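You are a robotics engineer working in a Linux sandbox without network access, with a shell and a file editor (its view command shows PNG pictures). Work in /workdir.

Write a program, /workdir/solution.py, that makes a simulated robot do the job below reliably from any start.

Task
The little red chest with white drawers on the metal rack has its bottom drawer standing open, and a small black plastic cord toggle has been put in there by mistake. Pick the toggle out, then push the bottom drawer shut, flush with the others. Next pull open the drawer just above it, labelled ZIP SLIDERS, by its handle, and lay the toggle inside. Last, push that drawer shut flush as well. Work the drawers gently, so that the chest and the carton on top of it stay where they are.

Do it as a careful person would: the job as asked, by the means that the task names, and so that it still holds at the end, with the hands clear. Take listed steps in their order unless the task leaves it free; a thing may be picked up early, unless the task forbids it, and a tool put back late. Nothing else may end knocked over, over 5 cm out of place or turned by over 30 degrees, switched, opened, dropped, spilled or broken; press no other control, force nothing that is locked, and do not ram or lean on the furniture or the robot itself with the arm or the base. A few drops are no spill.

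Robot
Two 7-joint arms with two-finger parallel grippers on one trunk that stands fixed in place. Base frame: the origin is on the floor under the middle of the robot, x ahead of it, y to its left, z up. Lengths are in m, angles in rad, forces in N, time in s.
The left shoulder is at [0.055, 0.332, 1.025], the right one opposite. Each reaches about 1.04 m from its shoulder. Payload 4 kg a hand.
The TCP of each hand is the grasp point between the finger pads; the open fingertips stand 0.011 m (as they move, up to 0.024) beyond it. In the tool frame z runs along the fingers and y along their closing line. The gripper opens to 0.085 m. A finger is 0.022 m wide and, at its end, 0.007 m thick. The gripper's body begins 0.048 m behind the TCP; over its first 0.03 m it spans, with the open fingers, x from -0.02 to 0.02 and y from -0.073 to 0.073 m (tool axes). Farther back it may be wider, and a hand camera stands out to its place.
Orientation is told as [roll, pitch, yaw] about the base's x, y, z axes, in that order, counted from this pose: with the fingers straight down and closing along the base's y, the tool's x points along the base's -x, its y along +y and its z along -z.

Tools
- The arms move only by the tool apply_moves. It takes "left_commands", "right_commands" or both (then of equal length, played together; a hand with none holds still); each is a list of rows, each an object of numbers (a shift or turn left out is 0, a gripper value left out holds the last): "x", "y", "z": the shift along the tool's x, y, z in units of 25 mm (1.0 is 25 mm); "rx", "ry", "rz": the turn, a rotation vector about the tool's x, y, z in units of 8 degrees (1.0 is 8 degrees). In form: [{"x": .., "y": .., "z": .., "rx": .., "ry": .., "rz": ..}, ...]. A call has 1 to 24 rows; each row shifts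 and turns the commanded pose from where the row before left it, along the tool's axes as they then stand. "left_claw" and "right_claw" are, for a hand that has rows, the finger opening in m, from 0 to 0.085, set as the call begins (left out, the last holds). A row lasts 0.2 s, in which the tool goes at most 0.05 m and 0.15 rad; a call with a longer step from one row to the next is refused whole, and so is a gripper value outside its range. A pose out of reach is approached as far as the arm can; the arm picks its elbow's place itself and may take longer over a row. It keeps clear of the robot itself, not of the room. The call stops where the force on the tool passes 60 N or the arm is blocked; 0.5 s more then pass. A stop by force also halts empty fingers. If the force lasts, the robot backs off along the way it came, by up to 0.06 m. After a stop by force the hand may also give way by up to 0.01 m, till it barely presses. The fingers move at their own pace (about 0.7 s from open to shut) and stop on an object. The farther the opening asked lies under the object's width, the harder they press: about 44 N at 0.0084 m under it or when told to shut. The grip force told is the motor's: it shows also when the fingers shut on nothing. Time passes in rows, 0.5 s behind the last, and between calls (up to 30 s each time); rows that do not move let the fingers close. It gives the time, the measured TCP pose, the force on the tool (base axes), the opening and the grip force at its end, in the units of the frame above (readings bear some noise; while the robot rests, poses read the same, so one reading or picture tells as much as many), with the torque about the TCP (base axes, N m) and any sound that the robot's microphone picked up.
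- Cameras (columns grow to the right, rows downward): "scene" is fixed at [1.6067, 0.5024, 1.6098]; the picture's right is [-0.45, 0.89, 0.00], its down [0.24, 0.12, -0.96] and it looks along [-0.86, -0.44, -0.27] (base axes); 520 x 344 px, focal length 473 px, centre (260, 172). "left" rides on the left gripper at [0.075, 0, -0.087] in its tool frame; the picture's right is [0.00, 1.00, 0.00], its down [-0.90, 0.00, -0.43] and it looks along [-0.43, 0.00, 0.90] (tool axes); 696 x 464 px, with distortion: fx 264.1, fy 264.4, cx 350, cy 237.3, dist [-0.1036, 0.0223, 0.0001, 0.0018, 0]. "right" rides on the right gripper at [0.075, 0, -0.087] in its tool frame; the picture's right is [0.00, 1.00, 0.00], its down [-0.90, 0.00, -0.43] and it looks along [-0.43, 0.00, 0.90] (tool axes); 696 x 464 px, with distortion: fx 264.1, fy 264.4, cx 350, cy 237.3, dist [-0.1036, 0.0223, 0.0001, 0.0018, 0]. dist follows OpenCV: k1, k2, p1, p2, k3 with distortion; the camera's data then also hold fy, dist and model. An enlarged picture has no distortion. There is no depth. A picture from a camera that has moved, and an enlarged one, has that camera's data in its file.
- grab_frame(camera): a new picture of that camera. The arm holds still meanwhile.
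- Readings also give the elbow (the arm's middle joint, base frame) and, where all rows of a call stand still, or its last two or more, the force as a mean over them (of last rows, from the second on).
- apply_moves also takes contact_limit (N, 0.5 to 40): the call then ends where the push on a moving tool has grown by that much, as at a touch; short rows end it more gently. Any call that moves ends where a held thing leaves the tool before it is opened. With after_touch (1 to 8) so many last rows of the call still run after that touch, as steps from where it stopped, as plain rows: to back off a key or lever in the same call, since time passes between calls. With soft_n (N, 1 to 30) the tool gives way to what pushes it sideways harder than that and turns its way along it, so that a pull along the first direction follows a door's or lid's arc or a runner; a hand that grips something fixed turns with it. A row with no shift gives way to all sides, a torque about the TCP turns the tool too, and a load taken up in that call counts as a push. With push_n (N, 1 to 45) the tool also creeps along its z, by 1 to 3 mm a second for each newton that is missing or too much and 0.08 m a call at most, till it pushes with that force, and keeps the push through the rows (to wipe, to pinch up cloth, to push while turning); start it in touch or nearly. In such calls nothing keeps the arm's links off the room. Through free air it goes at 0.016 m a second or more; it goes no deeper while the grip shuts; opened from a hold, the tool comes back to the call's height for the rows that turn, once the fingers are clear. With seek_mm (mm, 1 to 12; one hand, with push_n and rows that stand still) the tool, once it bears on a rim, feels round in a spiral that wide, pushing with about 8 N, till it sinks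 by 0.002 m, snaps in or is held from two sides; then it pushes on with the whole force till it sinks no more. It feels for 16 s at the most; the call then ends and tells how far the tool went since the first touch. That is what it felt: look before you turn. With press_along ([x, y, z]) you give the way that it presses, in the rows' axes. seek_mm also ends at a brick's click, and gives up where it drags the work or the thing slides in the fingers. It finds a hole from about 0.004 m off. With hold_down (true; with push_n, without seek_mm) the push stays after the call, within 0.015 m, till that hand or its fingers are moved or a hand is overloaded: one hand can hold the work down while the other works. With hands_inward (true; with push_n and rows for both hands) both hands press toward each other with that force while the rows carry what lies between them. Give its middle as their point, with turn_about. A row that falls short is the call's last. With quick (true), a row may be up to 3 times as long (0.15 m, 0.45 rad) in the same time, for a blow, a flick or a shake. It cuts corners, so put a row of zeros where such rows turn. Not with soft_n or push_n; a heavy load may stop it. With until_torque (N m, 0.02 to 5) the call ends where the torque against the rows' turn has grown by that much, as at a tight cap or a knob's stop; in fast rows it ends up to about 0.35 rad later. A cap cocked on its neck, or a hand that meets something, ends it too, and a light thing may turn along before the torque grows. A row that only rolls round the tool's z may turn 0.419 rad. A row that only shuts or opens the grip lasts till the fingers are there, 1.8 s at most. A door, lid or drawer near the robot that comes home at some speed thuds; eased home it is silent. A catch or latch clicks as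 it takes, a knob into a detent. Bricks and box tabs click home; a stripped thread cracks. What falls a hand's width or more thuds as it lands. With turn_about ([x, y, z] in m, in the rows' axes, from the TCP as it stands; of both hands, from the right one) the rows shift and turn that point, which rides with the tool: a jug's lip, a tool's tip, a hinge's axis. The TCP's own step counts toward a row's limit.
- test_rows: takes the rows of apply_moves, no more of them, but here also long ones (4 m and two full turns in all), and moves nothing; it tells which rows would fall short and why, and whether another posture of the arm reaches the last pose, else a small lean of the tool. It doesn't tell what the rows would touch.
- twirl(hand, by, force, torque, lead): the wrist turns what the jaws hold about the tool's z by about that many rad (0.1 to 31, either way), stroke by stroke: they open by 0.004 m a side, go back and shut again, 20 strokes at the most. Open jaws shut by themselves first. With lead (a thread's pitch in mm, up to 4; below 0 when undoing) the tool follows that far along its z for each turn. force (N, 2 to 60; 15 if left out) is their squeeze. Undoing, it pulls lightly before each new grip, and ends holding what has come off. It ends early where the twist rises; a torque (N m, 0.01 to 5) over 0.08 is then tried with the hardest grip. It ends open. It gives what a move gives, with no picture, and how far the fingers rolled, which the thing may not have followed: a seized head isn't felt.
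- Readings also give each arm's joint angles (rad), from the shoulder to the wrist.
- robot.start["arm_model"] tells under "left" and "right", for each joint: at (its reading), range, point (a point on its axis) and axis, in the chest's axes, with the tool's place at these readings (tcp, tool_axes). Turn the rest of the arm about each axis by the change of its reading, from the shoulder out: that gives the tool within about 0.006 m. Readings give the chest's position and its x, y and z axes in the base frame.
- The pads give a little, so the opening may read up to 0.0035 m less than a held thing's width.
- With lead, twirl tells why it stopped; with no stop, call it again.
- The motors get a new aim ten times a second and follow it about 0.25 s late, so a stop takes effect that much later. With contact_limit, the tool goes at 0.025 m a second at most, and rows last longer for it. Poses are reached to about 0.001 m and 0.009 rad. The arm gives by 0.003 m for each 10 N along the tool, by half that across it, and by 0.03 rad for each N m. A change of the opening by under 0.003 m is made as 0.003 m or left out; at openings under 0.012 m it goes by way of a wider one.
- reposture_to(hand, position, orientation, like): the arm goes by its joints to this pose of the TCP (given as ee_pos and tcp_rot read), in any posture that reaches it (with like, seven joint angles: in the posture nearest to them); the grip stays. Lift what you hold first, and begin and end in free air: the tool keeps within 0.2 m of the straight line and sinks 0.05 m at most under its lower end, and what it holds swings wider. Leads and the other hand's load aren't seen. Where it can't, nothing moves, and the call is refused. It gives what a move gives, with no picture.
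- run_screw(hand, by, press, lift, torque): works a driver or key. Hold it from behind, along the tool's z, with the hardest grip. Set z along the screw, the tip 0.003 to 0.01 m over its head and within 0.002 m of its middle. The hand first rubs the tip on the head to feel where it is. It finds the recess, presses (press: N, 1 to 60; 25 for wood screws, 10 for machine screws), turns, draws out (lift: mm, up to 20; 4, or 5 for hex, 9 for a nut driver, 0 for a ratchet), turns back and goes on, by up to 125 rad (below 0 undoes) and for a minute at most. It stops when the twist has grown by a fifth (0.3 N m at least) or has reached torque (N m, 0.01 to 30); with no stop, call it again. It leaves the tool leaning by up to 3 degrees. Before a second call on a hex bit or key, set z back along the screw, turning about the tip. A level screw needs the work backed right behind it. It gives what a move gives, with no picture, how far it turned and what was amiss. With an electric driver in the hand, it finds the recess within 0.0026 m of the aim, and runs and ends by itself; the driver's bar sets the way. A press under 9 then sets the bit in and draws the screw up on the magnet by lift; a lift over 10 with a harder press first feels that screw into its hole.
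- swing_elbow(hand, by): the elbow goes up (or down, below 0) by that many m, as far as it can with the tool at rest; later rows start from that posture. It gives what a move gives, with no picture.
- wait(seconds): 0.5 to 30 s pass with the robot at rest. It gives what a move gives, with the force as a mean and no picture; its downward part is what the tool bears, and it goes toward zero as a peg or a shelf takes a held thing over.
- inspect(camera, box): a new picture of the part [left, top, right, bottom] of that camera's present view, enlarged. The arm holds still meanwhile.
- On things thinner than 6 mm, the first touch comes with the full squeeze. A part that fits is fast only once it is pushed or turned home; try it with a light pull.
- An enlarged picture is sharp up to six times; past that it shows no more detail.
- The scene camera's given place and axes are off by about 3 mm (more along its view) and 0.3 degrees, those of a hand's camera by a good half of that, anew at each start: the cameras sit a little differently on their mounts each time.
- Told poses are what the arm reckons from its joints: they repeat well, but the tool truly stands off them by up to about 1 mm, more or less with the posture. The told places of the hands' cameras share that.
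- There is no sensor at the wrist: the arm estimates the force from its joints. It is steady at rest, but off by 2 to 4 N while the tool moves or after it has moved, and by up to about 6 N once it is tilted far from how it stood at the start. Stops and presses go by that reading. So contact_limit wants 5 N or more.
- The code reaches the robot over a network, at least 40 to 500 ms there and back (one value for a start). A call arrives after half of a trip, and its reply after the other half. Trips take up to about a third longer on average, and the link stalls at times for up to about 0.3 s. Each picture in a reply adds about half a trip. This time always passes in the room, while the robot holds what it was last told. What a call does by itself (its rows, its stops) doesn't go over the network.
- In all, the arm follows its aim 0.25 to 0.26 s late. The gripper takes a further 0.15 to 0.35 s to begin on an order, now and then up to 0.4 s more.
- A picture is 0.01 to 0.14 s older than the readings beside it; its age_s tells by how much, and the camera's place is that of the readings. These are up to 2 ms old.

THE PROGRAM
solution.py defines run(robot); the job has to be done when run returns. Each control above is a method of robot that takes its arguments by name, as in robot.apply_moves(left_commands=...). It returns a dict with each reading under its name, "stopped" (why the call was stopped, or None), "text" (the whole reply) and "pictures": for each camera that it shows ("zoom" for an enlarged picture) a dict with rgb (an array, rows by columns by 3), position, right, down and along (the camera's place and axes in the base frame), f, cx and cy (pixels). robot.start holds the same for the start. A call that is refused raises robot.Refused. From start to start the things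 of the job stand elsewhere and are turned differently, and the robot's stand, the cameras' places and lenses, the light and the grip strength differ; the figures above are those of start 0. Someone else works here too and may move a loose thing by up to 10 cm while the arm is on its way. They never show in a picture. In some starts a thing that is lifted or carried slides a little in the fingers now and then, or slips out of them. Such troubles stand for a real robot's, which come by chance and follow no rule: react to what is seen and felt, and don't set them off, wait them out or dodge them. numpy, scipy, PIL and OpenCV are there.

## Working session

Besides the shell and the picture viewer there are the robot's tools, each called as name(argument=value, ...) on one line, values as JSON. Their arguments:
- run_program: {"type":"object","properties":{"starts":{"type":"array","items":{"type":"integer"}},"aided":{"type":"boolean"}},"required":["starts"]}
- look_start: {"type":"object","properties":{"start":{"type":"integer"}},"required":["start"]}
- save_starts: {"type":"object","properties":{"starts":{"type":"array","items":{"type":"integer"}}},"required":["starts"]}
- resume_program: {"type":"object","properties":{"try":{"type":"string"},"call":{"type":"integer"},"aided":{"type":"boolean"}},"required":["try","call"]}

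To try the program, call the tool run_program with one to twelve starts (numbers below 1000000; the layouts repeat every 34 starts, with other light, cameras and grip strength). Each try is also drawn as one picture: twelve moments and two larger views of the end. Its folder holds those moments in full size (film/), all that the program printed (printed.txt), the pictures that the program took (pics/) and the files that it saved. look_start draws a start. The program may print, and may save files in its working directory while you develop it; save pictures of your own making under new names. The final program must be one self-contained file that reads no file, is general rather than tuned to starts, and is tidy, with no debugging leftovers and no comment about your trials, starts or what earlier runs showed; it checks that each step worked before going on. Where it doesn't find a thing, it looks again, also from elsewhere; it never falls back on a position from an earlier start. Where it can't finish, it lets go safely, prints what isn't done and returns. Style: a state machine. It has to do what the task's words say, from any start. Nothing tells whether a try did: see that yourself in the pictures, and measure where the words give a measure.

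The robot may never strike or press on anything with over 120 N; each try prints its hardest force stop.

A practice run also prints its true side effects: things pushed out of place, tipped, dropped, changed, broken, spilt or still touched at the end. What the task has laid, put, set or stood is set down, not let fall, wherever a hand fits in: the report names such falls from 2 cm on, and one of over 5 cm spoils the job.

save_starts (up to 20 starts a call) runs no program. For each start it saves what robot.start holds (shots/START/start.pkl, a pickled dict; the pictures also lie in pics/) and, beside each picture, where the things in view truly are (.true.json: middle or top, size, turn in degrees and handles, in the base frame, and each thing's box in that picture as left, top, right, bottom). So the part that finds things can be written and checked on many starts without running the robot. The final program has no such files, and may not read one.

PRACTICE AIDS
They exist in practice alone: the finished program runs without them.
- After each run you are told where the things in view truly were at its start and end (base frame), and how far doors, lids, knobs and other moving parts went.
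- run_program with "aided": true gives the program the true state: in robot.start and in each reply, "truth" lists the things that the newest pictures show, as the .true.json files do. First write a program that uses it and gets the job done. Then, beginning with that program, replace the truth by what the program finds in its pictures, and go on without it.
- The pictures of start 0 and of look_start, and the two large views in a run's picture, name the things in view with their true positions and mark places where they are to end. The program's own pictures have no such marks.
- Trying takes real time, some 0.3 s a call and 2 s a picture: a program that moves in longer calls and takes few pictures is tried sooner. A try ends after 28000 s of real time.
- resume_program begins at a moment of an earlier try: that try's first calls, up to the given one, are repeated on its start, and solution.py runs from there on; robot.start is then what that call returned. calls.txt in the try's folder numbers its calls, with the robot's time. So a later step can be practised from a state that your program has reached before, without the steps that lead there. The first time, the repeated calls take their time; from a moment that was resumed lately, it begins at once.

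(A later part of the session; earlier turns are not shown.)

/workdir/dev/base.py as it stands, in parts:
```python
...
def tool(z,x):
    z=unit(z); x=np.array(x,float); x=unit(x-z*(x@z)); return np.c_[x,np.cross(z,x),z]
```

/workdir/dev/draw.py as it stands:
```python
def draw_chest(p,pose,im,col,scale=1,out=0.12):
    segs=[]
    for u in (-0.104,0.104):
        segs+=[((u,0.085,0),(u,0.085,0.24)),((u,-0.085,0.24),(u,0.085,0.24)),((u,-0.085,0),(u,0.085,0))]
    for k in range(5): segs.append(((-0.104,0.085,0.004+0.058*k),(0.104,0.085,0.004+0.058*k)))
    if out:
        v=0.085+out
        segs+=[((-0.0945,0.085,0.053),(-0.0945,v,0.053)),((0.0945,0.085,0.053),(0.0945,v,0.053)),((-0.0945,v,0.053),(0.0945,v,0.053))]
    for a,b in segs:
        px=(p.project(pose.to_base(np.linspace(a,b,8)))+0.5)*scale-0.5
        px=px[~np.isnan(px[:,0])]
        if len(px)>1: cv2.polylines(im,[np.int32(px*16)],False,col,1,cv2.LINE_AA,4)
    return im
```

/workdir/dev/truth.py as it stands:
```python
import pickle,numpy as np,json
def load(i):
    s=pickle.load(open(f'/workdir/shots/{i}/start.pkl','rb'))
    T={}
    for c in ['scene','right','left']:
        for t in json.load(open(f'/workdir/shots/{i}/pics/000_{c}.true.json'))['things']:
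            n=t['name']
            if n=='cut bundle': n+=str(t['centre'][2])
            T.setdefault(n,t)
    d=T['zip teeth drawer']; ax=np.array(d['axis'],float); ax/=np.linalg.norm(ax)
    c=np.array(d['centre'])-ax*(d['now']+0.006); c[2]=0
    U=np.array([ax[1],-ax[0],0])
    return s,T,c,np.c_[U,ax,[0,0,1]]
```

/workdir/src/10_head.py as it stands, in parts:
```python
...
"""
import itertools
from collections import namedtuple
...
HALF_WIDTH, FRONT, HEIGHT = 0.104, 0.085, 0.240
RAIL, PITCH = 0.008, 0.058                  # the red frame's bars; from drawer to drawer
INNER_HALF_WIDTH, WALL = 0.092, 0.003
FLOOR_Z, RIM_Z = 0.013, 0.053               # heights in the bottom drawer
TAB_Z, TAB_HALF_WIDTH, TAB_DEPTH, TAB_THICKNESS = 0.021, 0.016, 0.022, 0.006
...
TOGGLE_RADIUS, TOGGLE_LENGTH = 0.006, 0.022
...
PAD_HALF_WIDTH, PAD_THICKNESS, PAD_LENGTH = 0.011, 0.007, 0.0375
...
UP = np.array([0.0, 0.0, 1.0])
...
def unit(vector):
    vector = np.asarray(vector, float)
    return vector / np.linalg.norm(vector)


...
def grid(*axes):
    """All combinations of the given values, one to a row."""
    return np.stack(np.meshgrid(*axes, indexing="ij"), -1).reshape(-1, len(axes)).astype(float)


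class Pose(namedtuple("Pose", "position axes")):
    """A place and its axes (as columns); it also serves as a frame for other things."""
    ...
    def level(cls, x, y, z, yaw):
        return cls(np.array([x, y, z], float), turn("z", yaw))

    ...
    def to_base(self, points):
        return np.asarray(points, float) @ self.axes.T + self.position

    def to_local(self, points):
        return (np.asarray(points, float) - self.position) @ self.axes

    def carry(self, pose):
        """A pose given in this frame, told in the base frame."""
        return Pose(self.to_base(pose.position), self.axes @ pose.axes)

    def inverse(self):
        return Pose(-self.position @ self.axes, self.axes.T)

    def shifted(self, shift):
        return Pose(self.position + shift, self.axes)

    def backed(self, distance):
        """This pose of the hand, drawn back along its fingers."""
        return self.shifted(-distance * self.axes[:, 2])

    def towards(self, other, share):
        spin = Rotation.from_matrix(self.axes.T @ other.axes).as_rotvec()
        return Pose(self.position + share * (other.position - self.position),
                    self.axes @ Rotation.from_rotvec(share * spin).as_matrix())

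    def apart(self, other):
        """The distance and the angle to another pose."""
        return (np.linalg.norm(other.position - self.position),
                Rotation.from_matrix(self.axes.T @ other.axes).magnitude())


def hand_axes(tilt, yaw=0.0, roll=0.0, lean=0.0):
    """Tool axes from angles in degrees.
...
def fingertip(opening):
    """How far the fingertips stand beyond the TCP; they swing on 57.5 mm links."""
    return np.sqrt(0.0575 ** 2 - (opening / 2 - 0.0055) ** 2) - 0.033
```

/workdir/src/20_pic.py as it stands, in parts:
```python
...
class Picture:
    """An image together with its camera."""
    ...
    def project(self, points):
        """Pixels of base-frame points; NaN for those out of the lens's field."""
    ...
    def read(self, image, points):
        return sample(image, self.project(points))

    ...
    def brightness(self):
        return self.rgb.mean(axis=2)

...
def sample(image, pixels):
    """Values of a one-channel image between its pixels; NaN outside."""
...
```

View /tmp/a.png

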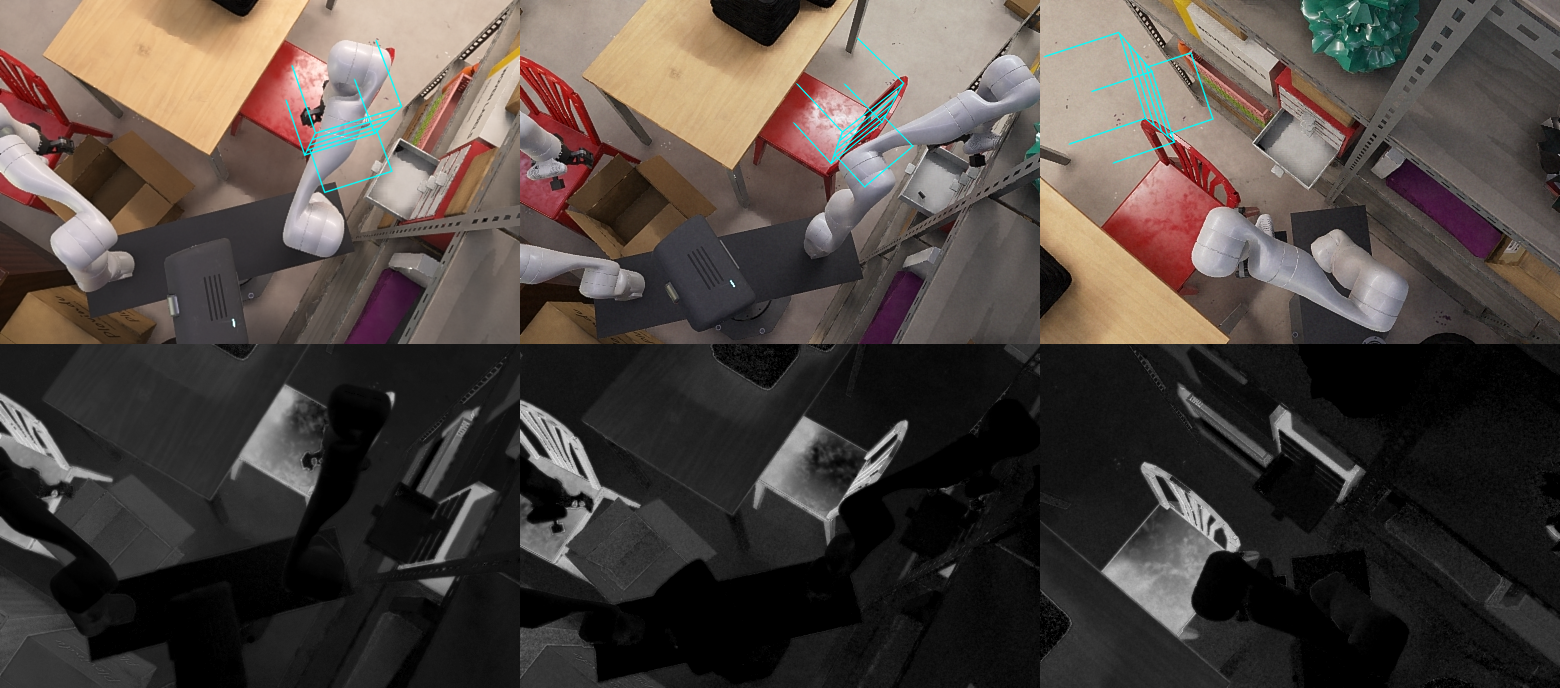

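```bash
cd /workdir; python3 -c "
import sys,os; sys.path.insert(0,'dev')
from truth import *
np.set_printoptions(precision=3,suppress=True,linewidth=200)
for i in sorted(map(int,os.listdir('shots'))):
    if i<34: continue
    s,T,c,A=load(i); s0,T0,c0,A0=load(i%34)
    print(i,i%34,(c-c0)[:2],T.get('cord toggle',{}).get('centre'),T0.get('cord toggle',{}).get('centre'),np.abs(np.array(s['right_ee_pos'])-s0['right_ee_pos']).max().round(3),s['pictures']['right']['f'],s['pictures']['right']['cx'])
" | head -12
cat > /tmp/t.py <<'EOF'
import sys,time; sys.path.insert(0,'/workdir/dev')
from truth import *
for f in ['src/10_head','src/20_pic']: exec(open(f'/workdir/{f}.py').read())
ims=[]
for i in [0,4,5,7,13,25]:
    s,T,c,A=load(i); h='left' if i in(0,4,25) else 'right'; p=Picture(s['pictures'][h])
    hand=Pose(np.array(s[h+'_ee_pos']),Rotation.from_euler('xyz',s[h+'_tcp_rot']).as_matrix()@HAND_DOWN)
    im=cv2.resize(np.uint8(255*(p.rgb/255)**0.6),None,fx=4,fy=4,interpolation=cv2.INTER_CUBIC)
    w=s[h+'_grip_width']; tip=fingertip(w)
    for sg in (-1,1):
        for P in grid([-0.011,0.011],[sg*w/2,sg*(w/2+0.007)],[tip,tip-0.0375]):
            px=(p.project(hand.to_base(P))+0.5)*4-0.5; cv2.circle(im,tuple(np.int32(px)),2,(0,255,0),-1)
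    ims.append(np.hstack([im[270*4:390*4,180*4:270*4],im[270*4:390*4,432*4:522*4]]))
cv2.imwrite('/tmp/a.png',np.vstack([np.hstack(ims[:2]),np.hstack(ims[2:4])])[...,::-1])
EOF
python3 /tmp/t.py
```

```text
37 3 [0. 0.] [0.499, -0.406, 1.099] [0.499, -0.406, 1.099] 0.002 264.1 350.0
39 5 [0. 0.] [0.167, -0.585, 1.099] [0.167, -0.585, 1.099] 0.045 264.1 350.0
40 6 [0. 0.] [0.557, -0.419, 1.099] [0.557, -0.419, 1.099] 0.023 264.1 350.0
42 8 [0. 0.] [0.65, -0.433, 1.099] [0.65, -0.433, 1.099] 0.027 264.1 350.0
44 10 [0. 0.] [0.562, -0.472, 1.099] [0.562, -0.472, 1.099] 0.026 264.1 350.0
45 11 [0. 0.] [0.67, -0.452, 1.099] [0.67, -0.452, 1.099] 0.007 264.1 350.0
47 13 [0. 0.] [0.452, -0.382, 1.099] [0.452, -0.382, 1.099] 0.019 264.1 350.0
50 16 [0. 0.] [0.521, -0.418, 1.099] [0.521, -0.418, 1.099] 0.023 264.1 350.0
51 17 [0. 0.] [0.092, -0.615, 1.099] [0.092, -0.615, 1.099] 0.282 264.1 350.0
53 19 [0. 0.] None None 0.027 264.1 350.0
59 25 [0. 0.] None [0.521, -0.343, 1.099] 0.076 264.1 350.0
60 26 [0. 0.] [0.499, -0.395, 1.099] [0.499, -0.394, 1.099] 0.016 264.1 350.0
```

View /tmp/a.png

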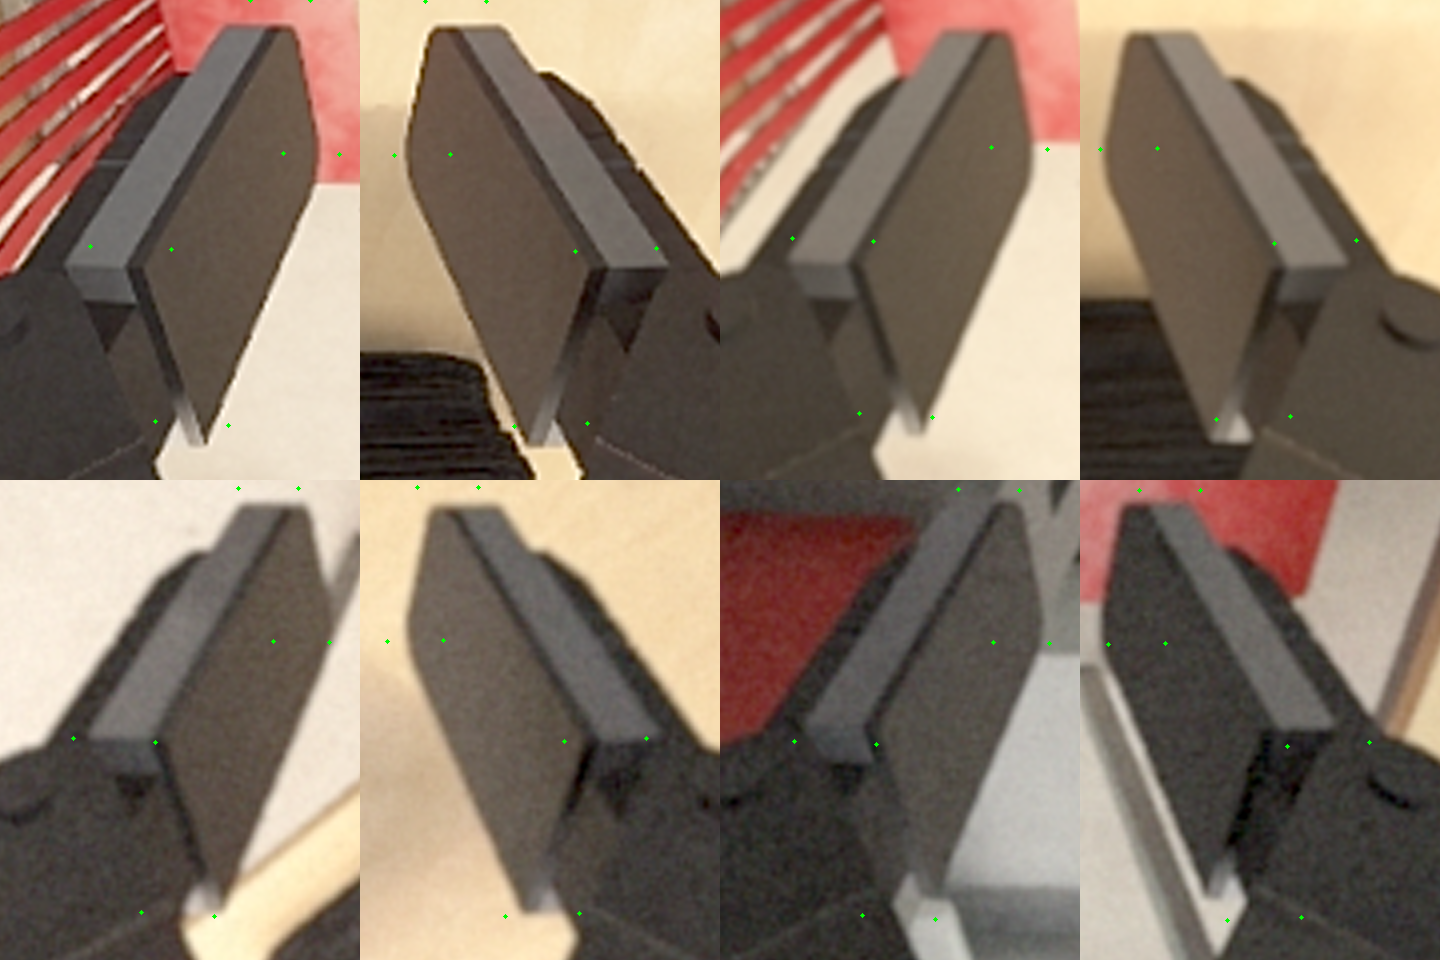

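```bash
cd /workdir; cat > src/25_edges.py <<'EOF'

def edge_samples(start, end, outward, count):
    """Rows of (point, direction along the edge, direction off the surface) for one edge."""
    points = np.linspace(start, end, count)
    along = unit(np.subtract(end, start))
    return np.stack(np.broadcast_arrays(points, along, np.asarray(outward, float)), 1)


def seek_edges(picture, image, frame, edges, reach, contrast):
    """Where the image falls most steeply across the edges, within `reach` pixels of them.

    Gives the pixels that were found (NaN for none) and the edges' normals in the picture.
    """
    points, along, outward = edges[:, 0], edges[:, 1], edges[:, 2]
    pixels, ahead, beyond = (picture.project(frame.to_base(points + 0.001 * step))
                             for step in (0, along, outward))
    tangent = (ahead - pixels) / np.linalg.norm(ahead - pixels, axis=1, keepdims=True)
    normal = tangent[:, ::-1] * [1, -1]
    normal *= np.sign(((beyond - pixels) * normal).sum(axis=1, keepdims=True))
    offsets = np.arange(-reach - 1, reach + 1.01, 0.25)
    line = pixels[:, None] + offsets[:, None] * normal[:, None]
    profile = np.mean([sample(image, line + k * tangent[:, None]) for k in (-1, 0, 1)], axis=0)
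    fall = np.nan_to_num(profile[:, :-8] - profile[:, 8:])
    offsets = offsets[4:-4]
    peak = fall.argmax(axis=1)
    height = fall.max(axis=1)
    weight = np.clip(fall - 0.6 * height[:, None], 0, None) * (abs(offsets - offsets[peak, None]) < 2)
    middle = (weight * offsets).sum(axis=1) / (weight.sum(axis=1) + 1e-9)
    middle[(height < contrast) | (peak == 0) | (peak == len(offsets) - 1)] = np.nan
    return pixels + middle[:, None] * normal, normal


def fit_edges(views, edges, place, spread, reaches, contrast):
    """Fit the frame `place(values)` so that its edges lie on those in the views.

    Views are (picture, image) pairs; `spread` tells how far each value may be from 0.
    Gives the values and the share of the edges in view that then fit.
    """
    values = np.zeros(len(spread))
    for reach in reaches:
        found = [seek_edges(*view, place(values), edges, reach, contrast) for view in views]

        def misses(trial):
            points = place(trial).to_base(edges[:, 0])
            return np.concatenate([((picture.project(points) - pixels) * normal).sum(axis=1)
                                   for (picture, _), (pixels, normal) in zip(views, found)])

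        values = least_squares(lambda trial: np.append(np.nan_to_num(misses(trial)), trial / spread),
                               values, x_scale=spread, loss="cauchy", f_scale=reach / 4).x
    points = place(values).to_base(edges[:, 0])
    in_view = sum(np.isfinite(picture.read(image, points)).sum() for picture, image in views)
    return values, (np.nan_to_num(abs(misses(values)), nan=9.0) < 1.0).sum() / max(in_view, len(edges) / 2)

EOF
cat > /tmp/t.py <<'EOF'
import sys,time,os; sys.path.insert(0,'/workdir/dev')
from truth import *
for f in ['src/10_head','src/20_pic','src/25_edges']: exec(open(f'/workdir/{f}.py').read())
np.set_printoptions(precision=2,suppress=True,linewidth=200)
def fedges(w,tip,hw=0.011,th=0.007,ins=0):
    E=[]
    for s in (-1,1):
        y=s*(w/2+ins)
        E+=[edge_samples((-0.007,y,tip),(0.008,y,tip),(0,-s,0),6),
            edge_samples((-hw,y,tip-0.006),(-hw,y,tip-0.03),(0,-s,0),8),
            edge_samples((hw,y+s*0.002,tip),(hw,y+s*0.005,tip),(0,0,1),3)]
    return np.concatenate(E)
R=[]
for i in sorted(map(int,os.listdir('/workdir/shots'))):
  for h in ['left','right']:
    s,T,c,A=load(i); p=Picture(s['pictures'][h])
    hand=Pose(np.array(s[h+'_ee_pos']),Rotation.from_euler('xyz',s[h+'_tcp_rot']).as_matrix()@HAND_DOWN)
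    cam=hand.inverse().carry(p.camera)
    w=s[h+'_grip_width']; E=fedges(w,fingertip(w)-0.002)
    im=np.log(p.brightness()+20)*-1
    v,q=fit_edges([(p,im)],E,lambda v:hand.shifted(hand.axes@v),np.full(3,0.005),[10,5,3],0.15)
    R.append(np.r_[cam.position*1000,v*1000,q])
    if i<6: print(i,h,cam.position*1000,Rotation.from_matrix(cam.axes).as_euler('xyz',degrees=True),v*1000,q)
R=np.array(R); G=R[R[:,6]>0.6]; print(len(G),len(R),G.mean(0),G.std(0),G.min(0),G.max(0),sep='\n'); print(np.corrcoef(G[:,:6].T))
EOF
python3 /tmp/t.py
```

```text
0 left [ 74.2   -1.47 -87.5 ] [-25.44   0.01  89.92] [ 1.63 -0.67 -1.62] 0.8235294117647058
0 right [ 75.2   0.1 -86.5] [-25.48   0.06  90.  ] [-1.5   1.5  -1.99] 0.5588235294117647
1 left [ 75.1  -1.5 -87.6] [-25.61   0.03  89.97] [ 0.7  -3.19  0.34] 0.7941176470588235
1 right [ 75.    -0.34 -86.8 ] [-25.59   0.04  89.96] [ 0.54 -0.01 -4.13] 0.5588235294117647
2 left [ 73.4   0.4 -87.9] [-25.42  -0.    89.96] [-2.95  2.17  4.04] 0.8235294117647058
2 right [ 75.03   0.22 -86.85] [-25.47   0.06  89.98] [1.7  1.26 2.56] 0.7352941176470589
3 left [ 75.    -1.72 -87.8 ] [-25.5    0.07  89.93] [ 1.85 -2.63 -0.5 ] 0.7941176470588235
3 right [ 75.2   0.  -86.8] [-25.52   0.04  89.95] [-1.58  3.2  -0.17] 0.5588235294117647
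4 left [ 73.72   0.3  -87.95] [-25.44  -0.01  90.01] [-0.6  -0.72 -0.07] 0.7058823529411765
4 right [ 74.9  -0.1 -86.8] [-25.48   0.05  89.99] [ 1.   -0.59  2.24] 0.6764705882352942
5 left [ 73.33   0.65 -88.15] [-25.44  -0.04  90.01] [-5.   -1.    1.99] 0.4411764705882353
5 right [ 74.73  -0.12 -86.75] [-25.48   0.03  90.1 ] [1.41 1.11 0.61] 0.7647058823529411
87
108
[ 75.09  -0.16 -87.26   0.43   0.24   1.63   0.78]
[0.86 0.94 0.61 1.74 1.33 1.88 0.06]
[ 73.08  -2.   -88.2   -4.61  -3.19  -2.66   0.62]
[ 77.3    1.9  -86.3    4.62   3.23   7.12   0.85]
[[ 1.    0.02  0.04  0.48 -0.07  0.09]
 [ 0.02  1.    0.12  0.    0.63  0.04]
 [ 0.04  0.12  1.   -0.07  0.12  0.19]
 [ 0.48  0.   -0.07  1.   -0.14 -0.38]
 [-0.07  0.63  0.12 -0.14  1.    0.18]
 [ 0.09  0.04  0.19 -0.38  0.18  1.  ]]
```

```bash
cd /workdir; cat > src/50_arm.py <<'EOF'

# ---------------------------------------------------------------- the arm and the room

def box_outline(xs, ys, zs, spacing):
    """Points along the twelve edges of a box."""
    ends = (xs, ys, zs)
    parts = []
    for k, (low, high) in enumerate(ends):
        line = np.linspace(low, high, int(abs(high - low) / spacing) + 2)
        parts.append(grid(*[line if i == k else ends[i] for i in range(3)]))
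    return np.vstack(parts)


@functools.lru_cache(maxsize=None)
def gripper_parts(opening):
    """The gripper's convex parts in the tool frame, each as points on its outline."""
    gap, tip = opening / 2, fingertip(opening)
    knuckle = 0.063 + 0.13 * opening
    finger = [
        box_outline((-PAD_HALF_WIDTH, PAD_HALF_WIDTH), (gap, gap + PAD_THICKNESS),
                    (tip - PAD_LENGTH, tip), 0.006),
        box_outline((-0.0075, 0.0075), (gap + 0.007, gap + 0.013), (tip - 0.036, tip - 0.007), 0.012),
        box_outline((-0.0135, 0.0135), (gap, gap + 0.018), (tip - 0.05, tip - 0.036), 0.012),
        np.vstack([grid([-0.0135, 0.0135], [y], [z]) for y, z in np.linspace(
            (gap + 0.032, tip - 0.042), (knuckle, -0.068), 7)] + [grid([-0.0135, 0.0135], [gap], [-0.04])]),
        np.vstack([grid([-0.0195, 0.0195], [y, y + 0.012], [z]) for y, z in np.linspace(
            (gap, tip - 0.06), (0.008, -0.082), 4)]),
    ]
    ring = np.radians(np.arange(0, 360, 20))
    body = [
        box_outline((-0.014, 0.014), (-0.043, 0.043), (-0.10, -0.06), 0.02),
        np.vstack([np.column_stack([0.04 * np.cos(ring), 0.04 * np.sin(ring), np.full(len(ring), z)])
                   for z in np.arange(-0.099, -0.2, -0.02)]),
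        box_outline((0.068, 0.099), (-0.014, 0.014), (-0.114, -0.08), 0.015),     # hand camera
        box_outline((0.035, 0.079), (-0.049, 0.049), (-0.164, -0.136), 0.025),    # wrist module
        box_outline((-0.056, -0.03), (-0.02, 0.02), (-0.121, -0.081), 0.015),     # connector
    ]
    return finger + [part * [1, -1, 1] for part in finger] + body


@functools.lru_cache(maxsize=None)
def gripper_points(opening):
    return np.vstack(gripper_parts(opening))


class Room:
    """Obstacles, as groups of boxes that each stand square in some frame."""

    def __init__(self, *groups):
        self.groups = [(frame, np.array(boxes, float)) for frame, boxes in groups]

    def __add__(self, other):
        return Room(*self.groups, *other.groups)

    def distance(self, points):
        """From each point to the nearest obstacle; below 0 inside of one."""
        nearest = np.full(np.shape(points)[:-1], np.inf)
        for frame, boxes in self.groups:
            local = frame.to_local(points)[..., None, :]
            beyond = np.maximum(boxes[..., 0] - local, local - boxes[..., 1])
            gaps = np.linalg.norm(np.maximum(beyond, 0), axis=-1) + np.minimum(beyond.max(axis=-1), 0)
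            nearest = np.minimum(nearest, gaps.min(axis=-1))
        return nearest


BASE = Pose(np.zeros(3), np.eye(3))
ANY = (-3.0, 3.0)
ROBOT_BODY = Room((BASE, [((-0.05, 0.03), (-0.035, 0.035), (0.0, 1.7)),      # mast
                          ((-0.09, 0.07), (-0.08, 0.08), (1.48, 1.7)),       # its head
                          ((-0.2, 0.2), (0.24, 0.8), (0.0, 1.7)),            # left arm, stowed
                          ((-0.2, 0.4), (0.45, 0.8), (1.08, 1.7))]))
LOW_THINGS = Room((BASE, [(ANY, ANY, (-1.0, 0.88))]))                        # table, chairs
UNSEEN_SIDE = Room((BASE, [(ANY, (-3.0, -0.42), ANY), ((0.15, 3.0), (-3.0, -0.28), (0.0, 1.14))]))


def chest_room(chest, shoulder, level=None, out=0.0):
    """The chest with one drawer standing `out`, and all the space that its rack may take."""
    rack = np.clip(chest.to_local(shoulder)[1] - 0.10, 0.10, 0.19)
    outer, face = INNER_HALF_WIDTH + WALL, FRONT + out
    tab = (-TAB_HALF_WIDTH, TAB_HALF_WIDTH)
    boxes = [((-3.0, -0.15), (-3.0, rack), ANY),                  # posts and the next bay
             ((-3.0, -outer), (-3.0, FRONT), ANY),
             ((-3.0, -HALF_WIDTH), (-3.0, 0.10), ANY),
             ((outer, 3.0), (-3.0, FRONT), ANY),
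             (ANY, (-3.0, rack), (-3.0, 0.0)),                    # the shelf and all below it
             (ANY, (-3.0, rack), (0.415, 3.0))]                   # the shelf above
    if level is None:
        boxes.append((ANY, (-3.0, FRONT), ANY))
    else:
        base = level * PITCH
        walls = (base + RAIL, base + RIM_Z)
        boxes += [(ANY, (-3.0, FRONT), (base + PITCH, 3.0)),
                  (ANY, (-3.0, FRONT), (-3.0, base + RAIL)),
                  ((-outer, outer), (-3.0, face), (base + RAIL, base + FLOOR_Z)),
                  ((-outer - 0.004, -INNER_HALF_WIDTH), (-3.0, face), walls),
                  ((INNER_HALF_WIDTH, outer + 0.004), (-3.0, face), walls),
                  ((-outer, outer), (face - WALL, face), walls)]
    for k in range(4):
        root, middle = (face if k == level else FRONT), k * PITCH + TAB_Z
        boxes.append((tab, (root, root + TAB_DEPTH),
                      (middle - TAB_THICKNESS / 2, middle + TAB_THICKNESS / 2)))
    return Room((chest, boxes))


class Kinematics:
    """One arm's joints, built from the model that the robot gives at the start."""

    def __init__(self, start, side):
        model = start["arm_model"][side]
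        trunk = Pose(np.array(start["chest position"]), np.array(start["chest axes"]).T)
        self.rest = np.array(model["at"])
        self.low, self.high = np.array(model["range"]).T
        self.points = trunk.to_base(model["point"])
        self.axes = np.array([unit(trunk.axes @ axis) for axis in model["axis"]])
        tool_axes = Rotation.from_matrix(trunk.axes @ np.array(model["tool_axes"]).T).as_matrix()
        self.tool = Pose(trunk.to_base(model["tcp"]), tool_axes)
        self.shoulder = self.points[1]
        self.wrist = self.tool.to_local(self.points[5])

    def forward(self, joints):
        """The tool's pose, and each joint's point and axis."""
        spins = Rotation.from_rotvec(self.axes * (joints - self.rest)[:, None]).as_matrix()
        rotation, shift = np.eye(3), np.zeros(3)
        points, axes = np.empty((7, 3)), np.empty((7, 3))
        for i in range(7):
            points[i], axes[i] = rotation @ self.points[i] + shift, rotation @ self.axes[i]
            rotation = rotation @ spins[i]
            shift = points[i] - rotation @ self.points[i]
        return Pose(shift, rotation).carry(self.tool), points, axes

    def within_reach(self, pose):
        return 0.27 < np.linalg.norm(pose.to_base(self.wrist) - self.shoulder) < 0.718

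    def solve(self, pose, joints):
        """The joint angles near the given ones that reach the pose, or None."""
        low, high = self.low + 0.1, self.high - 0.1
        for _ in range(30):
            now, points, axes = self.forward(joints)
            error = np.append(pose.position - now.position,
                              0.3 * cv2.Rodrigues(pose.axes @ now.axes.T)[0])
            if error @ error < 1e-7:
                return joints
            jacobian = np.hstack([np.cross(axes, now.position - points), 0.3 * axes])
            step = jacobian @ np.linalg.solve(jacobian.T @ jacobian + 1e-4 * np.eye(6), error)
            joints = np.clip(joints + step * min(1.0, 0.5 / abs(step).max()), low, high)
        return None

    def link_clearance(self, joints, room):
        _, points, _ = self.forward(joints)
        hand = points[6] + 0.3 * (points[5] - points[6])
        spine = np.vstack([np.linspace(points[2], points[3], 5), np.linspace(points[3], points[5], 7),
                           np.linspace(points[5], hand, 4)])
        return room.distance(spine).min() - 0.058

    def clearance(self, joints, opening, room):
        hand = self.forward(joints)[0].to_base(gripper_points(opening))
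        return min(self.link_clearance(joints, room), room.distance(hand).min())

    def slack(self, joints):
        return np.minimum(joints - self.low, self.high - joints).min()

    def follow(self, joints, poses):
        """The postures along straight moves through the poses, or None where they fail."""
        track = [joints]
        for first, second in zip(poses, poses[1:]):
            distance, angle = first.apart(second)
            for share in np.linspace(0, 1, int(max(distance / 0.04, angle / 0.15)) + 2)[1:]:
                track.append(self.solve(first.towards(second, share), track[-1]))
                if track[-1] is None:
                    return None
        return track

    def posture_for(self, poses, room, now):
        """A good posture at the first pose from which straight moves reach the others."""
        if not all(map(self.within_reach, poses)):
            return None
        wrist = poses[0].to_base(self.wrist) - self.shoulder
        bearing = np.arctan2(wrist[1], wrist[0])
        seeds = [now] + [np.array([bearing + 0.7 * swing, 0.6, swing, 1.3, bend, 1.5, roll])
                         for swing in (0.0, 0.8, 1.5, -0.8) for bend in (0.0, 1.0, -1.0)
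                         for roll in (-1.5, 1.5)]
        best, best_cost = None, np.inf
        for seed in seeds:
            joints = self.solve(poses[0], seed)
            track = None if joints is None else self.follow(joints, poses)
            if track is None:
                continue
            clear = min(self.link_clearance(q, room + ROBOT_BODY) for q in track)
            cost = (0.1 * np.linalg.norm(joints - now) + 10 * max(0.08 - clear, 0)
                    + 2 * max(0.45 - min(map(self.slack, track)), 0) + 0.3 * abs(joints[1] - 0.6))
            if clear > 0.02 and cost < best_cost:
                best, best_cost = joints, cost
        return best

    def route(self, first, last, opening, room):
        """Postures that lead from one to another through free air, or None."""
        room = room + ROBOT_BODY + LOW_THINGS
        ends = [self.clearance(q, opening, room) for q in (first, last)]

        def free(a, b):
            for q in np.linspace(a, b, int(abs(b - a).max() / 0.04) + 3)[1:-1]:
                needed = min(0.03, *(clear - 0.002 + 0.02 * abs(q - end).max()
                                     for clear, end in zip(ends, (first, last))))
                if self.clearance(q, opening, room) < needed:
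                    return False
            return True

        if free(first, last):
            return [last]
        random = np.random.default_rng(0)
        vias = (first + random.uniform(0, 1, (400, 1)) * (last - first)
                + random.normal(size=(400, 7)) * np.linspace(0.1, 0.7, 400)[:, None])
        for via in np.clip(vias, self.low + 0.15, self.high - 0.15):
            if self.clearance(via, opening, room) > 0.04 and free(first, via) and free(via, last):
                return [via, last]
        return None

EOF
sed -i 's/^import itertools/import functools/' src/10_head.py
cat > src/60_plans.py <<'EOF'

# ---------------------------------------------------------------- choosing poses

CAMERA_MOUNT = np.array([0.075, 0.0, -0.087])
CAMERA_DIP = 25.5                           # degrees between the fingers and the camera's view


def view_pose(frame, target, distance, dip, yaw):
    """A pose of the hand whose camera looks at a target, `dip` degrees below level.

    The target shows a little above the picture's middle, clear of the fingers.
    """
    sight = hand_axes(90 - dip, yaw)[:, 2]
    axes = hand_axes(90 - dip + CAMERA_DIP - 10, yaw)
    return frame.carry(Pose(np.asarray(target) - distance * sight - axes @ CAMERA_MOUNT, axes))


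def hand_clearance(pose, opening, room):
    return room.distance(pose.to_base(gripper_points(opening))).min()


Grasp = namedtuple("Grasp", "pose opening width sure worth")


def toggle_grasps(toggle, room):
    """Ways to take a lying toggle (a frame with x along its axis), the best first.

    The fingers close across it or end to end, with their lowest corners just off the
    ground.  Tilted or askew, they hold it less surely.
    """
    depth = TOGGLE_RADIUS - 0.001
    grasps = []
    for quarter, skew, tilt in grid(range(4), [0, -12, 12, -25, 25, -38, 38], range(-40, 61, 10)):
        length, breadth = TOGGLE_LENGTH, 2 * TOGGLE_RADIUS
        width, side = (length, breadth) if quarter % 2 == 0 else (breadth, length)
        span = width * np.cos(np.radians(skew)) + 0.8 * side * abs(np.sin(np.radians(skew)))
        axes = hand_axes(tilt, 90 * quarter + skew)
        slope = np.tan(np.radians(abs(tilt))) + 1e-6
        corner = np.array([-np.copysign(PAD_HALF_WIDTH, tilt), 0.0, fingertip(width)])
        ahead = np.copysign(1, tilt) * unit(axes[:, 0] * [1, 1, 0])
        before, behind = min(depth / slope, 2 * PAD_HALF_WIDTH), depth * slope
        middle = -depth * UP - (before - behind) / 2 * ahead - axes @ corner
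        for play in (0.014, 0.008):
            opening = round(span + play, 3)
            shifts = grid([0, -0.004, 0.004], [0, -0.3 * play, 0.3 * play])
            poses = [toggle.carry(Pose(middle + a * ahead + b * axes[:, 1], axes)) for a, b in shifts]
            outline = gripper_points(opening) @ poses[0].axes.T
            outline = outline[room.distance(outline + poses[0].position) < 0.02]
            clear = np.full(len(poses), 0.02)
            if len(outline):
                clear = room.distance(np.array([p.position for p in poses])[:, None] + outline).min(axis=1)
            for pose, (a, b), gap in zip(poses, shifts, clear):
                doubt = abs(skew) / 25 + (abs(tilt) / 45) ** 2 + 100 * abs(a) + 0.1 * (width == length)
                worth = (1.5 * min(gap, 0.008) / 0.008 - doubt + 60 * (play / 2 - abs(b))
                         - 2 * (gap < 0.0025))
                if gap > 0.001:
                    grasps.append(Grasp(pose, opening, width, doubt < 1.15, worth))
    return sorted(grasps, key=lambda grasp: -grasp.worth)

EOF
cat > dev/env.py <<'EOF'
import sys,time,os,glob; sys.path.insert(0,'/workdir/dev')
from truth import *
for f in sorted(glob.glob('/workdir/src/*.py')): exec(compile(open(f).read(),f,'exec'))
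exec(open('/workdir/dev/draw.py').read())
np.set_printoptions(precision=3,suppress=True,linewidth=200)
EOF
cat > /tmp/t.py <<'EOF'
exec(open('/workdir/dev/env.py').read())
def tri(obs):
    M=np.zeros((3,3));b=np.zeros(3)
    for p,px in obs:
        d=unit(p['right']*(px[0]-p['cx'])+p['down']*(px[1]-p['cy'])+p['along']*p['f']);N=np.eye(3)-np.outer(d,d);M+=N;b+=N@p['position']
    return np.linalg.solve(M,b)
sc=lambda i:load(i)[0]['pictures']['scene']
print('mast foot',tri([(sc(0),(338,271)),(sc(2),(370,150)),(sc(4),(281,287))]),'head',tri([(sc(0),(340,62)),(sc(4),(276,25)),(sc(9),(334,26))]))
def no_floor(room):
    fr,b=room.groups[0]; return Room((fr,np.delete(b,[4,7,8],0)))
for i in range(34):
    s,T,c,A=load(i); K=Kinematics(s,'right'); chest=Pose(c+[0,0,1.08],A)
    if 'cord toggle' not in T: continue
    t0=time.time()
    tg=T['cord toggle']; tog=Pose.level(*tg['centre'],np.radians(tg['yaw']+90))
    room=chest_room(chest,K.shoulder,0,0.12)
    G=toggle_grasps(tog,no_floor(room)); t1=time.time()
    now=np.array([1.2,0.5,0.9,1.4,0.8,1.4,-1.6]); tried={}
    for n,g in enumerate(G):
        key=g.pose.axes.round(2).tobytes()
        if key in tried: continue
        tried[key]=1
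        q=K.posture_for([g.pose.backed(0.08),g.pose],room,now)
        if q is not None: break
    else: print(i,'NONE',len(G)); continue
    L=chest.inverse().carry(g.pose); z=L.axes[:,2]
    print(i,chest.to_local(tog.position)[:2],'n',n,len(tried),'tilt %.0f az %.0f camv %.1f'%(np.degrees(np.arccos(-z[2])),np.degrees(np.arctan2(z[0],-z[1])),L.axes[1,0]),g.opening,g.width,g.sure,'w %.2f clr %.4f'%(g.worth,hand_clearance(g.pose,g.opening,no_floor(room))),q.round(1),'%.1f %.1f'%(t1-t0,time.time()-t1))
EOF
python3 /tmp/t.py
```

```text
mast foot [-0.047  0.003  0.738] head [-0.02  -0.027  1.552]
0 [-0.031  0.143] n 0 1 tilt 20 az 46 camv 0.7 0.026 0.012 True w 1.72 clr 0.0101 [ 0.7  0.3  0.9  1.1 -0.1  1.5  2.5] 1.9 0.1
1 [0.019 0.087] n 1 2 tilt 50 az 7 camv -0.6 0.037 0.022 False w -1.97 clr 0.0025 [ 0.7  0.7  0.7  1.   0.5  1.6 -1.5] 3.8 0.1
2 [0.035 0.101] n 2 2 tilt 40 az -3 camv 0.8 0.032 0.012 False w -0.34 clr 0.0069 [0.4 0.8 0.8 0.5 0.1 1.9 1.8] 3.5 0.1
3 [-0.051  0.174] n 9 3 tilt 10 az 10 camv 1.0 0.026 0.012 True w 0.60 clr 0.0025 [ 0.4  0.3  0.6  1.1 -0.   1.8  2. ] 2.4 0.4
4 [-0.028  0.164] n 0 1 tilt 10 az -5 camv 1.0 0.026 0.012 True w 1.87 clr 0.0140 [ 0.8  0.2  1.   1.2 -0.   1.8  1.7] 2.3 0.1
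5 NONE 0
6 [-0.043  0.172] n 1 2 tilt 10 az -3 camv 1.0 0.02 0.012 True w 1.65 clr 0.0078 [0.1 0.5 0.3 0.7 0.  1.9 1.7] 3.0 0.3
7 [0.068 0.155] n 0 1 tilt 20 az 43 camv -0.7 0.02 0.012 True w 0.43 clr 0.0028 [ 0.8  0.5  1.5  1.2 -0.4  1.5 -0.3] 3.0 0.2
8 NONE 13
9 [-0.028  0.138] n 7 5 tilt 20 az 0 camv 0.9 0.038 0.022 True w 1.14 clr 0.0100 [ 0.4  0.6  0.7  0.7 -0.   1.9  1.8] 2.4 0.9
10 [-0.038  0.173] n 120 15 tilt 20 az 4 camv -0.9 0.032 0.022 False w -0.36 clr 0.0066 [ 0.3  0.5  0.8  0.8 -0.   1.8 -1.2] 2.9 2.0
11 NONE 267
13 [-0.048  0.181] n 41 8 tilt 10 az 5 camv 1.0 0.032 0.012 False w -0.53 clr 0.0027 [ 0.7  0.2  1.   1.2 -0.   1.8  1.9] 2.3 0.9
14 [-0.016  0.13 ] n 0 1 tilt 30 az 17 camv 0.8 0.026 0.012 True w 1.48 clr 0.0195 [1.3 0.4 1.4 1.4 0.1 1.5 2. ] 2.2 0.1
15 NONE 0
16 NONE 24
17 [-0.05   0.152] n 0 1 tilt 20 az -22 camv 0.9 0.026 0.012 True w 1.72 clr 0.0086 [0.6 0.4 2.2 1.5 0.  1.7 2. ] 2.1 0.1
18 NONE 48
20 [0.036 0.136] n 12 3 tilt 20 az 26 camv 0.8 0.038 0.022 True w 0.99 clr 0.0072 [0.3 0.4 0.7 1.  0.  1.6 2.3] 2.4 0.1
21 [-0.007  0.092] n 0 1 tilt 40 az 12 camv 0.7 0.038 0.022 False w -0.56 clr 0.0042 [ 1.2  0.6  1.7  1.5 -0.   1.3  2.2] 4.5 0.1
22 [0.07  0.166] n 161 25 tilt 20 az 75 camv 0.2 0.026 0.012 False w -0.58 clr 0.0028 [ 0.8  0.7  1.8  1.1 -0.9  1.7 -2.8] 3.2 2.2
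23 NONE 4
24 [0.033 0.139] n 5 2 tilt 30 az 37 camv 0.7 0.036 0.022 True w 1.34 clr 0.0078 [ 0.8  0.5  1.1  1.1 -0.1  1.4  2.4] 2.2 0.1
25 [-0.067  0.187] n 0 1 tilt 0 az 180 camv 0.1 0.032 0.012 True w -2.56 clr 0.0015 [ 0.1  0.4  0.3  0.9 -0.1  1.9  0.2] 3.3 0.1
26 NONE 223
29 NONE 10
31 NONE 0
32 [-0.038  0.096] n 0 1 tilt 40 az -0 camv 0.8 0.037 0.022 False w -1.34 clr 0.0048 [0.8 0.6 1.  1.  0.2 1.7 1.7] 4.7 0.1
33 [-0.035  0.148] n 14 5 tilt 20 az 44 camv 0.7 0.03 0.022 True w 1.00 clr 0.0078 [ 0.9 -0.   0.9  1.5  0.3  1.5  2.3] 2.2 0.9
```

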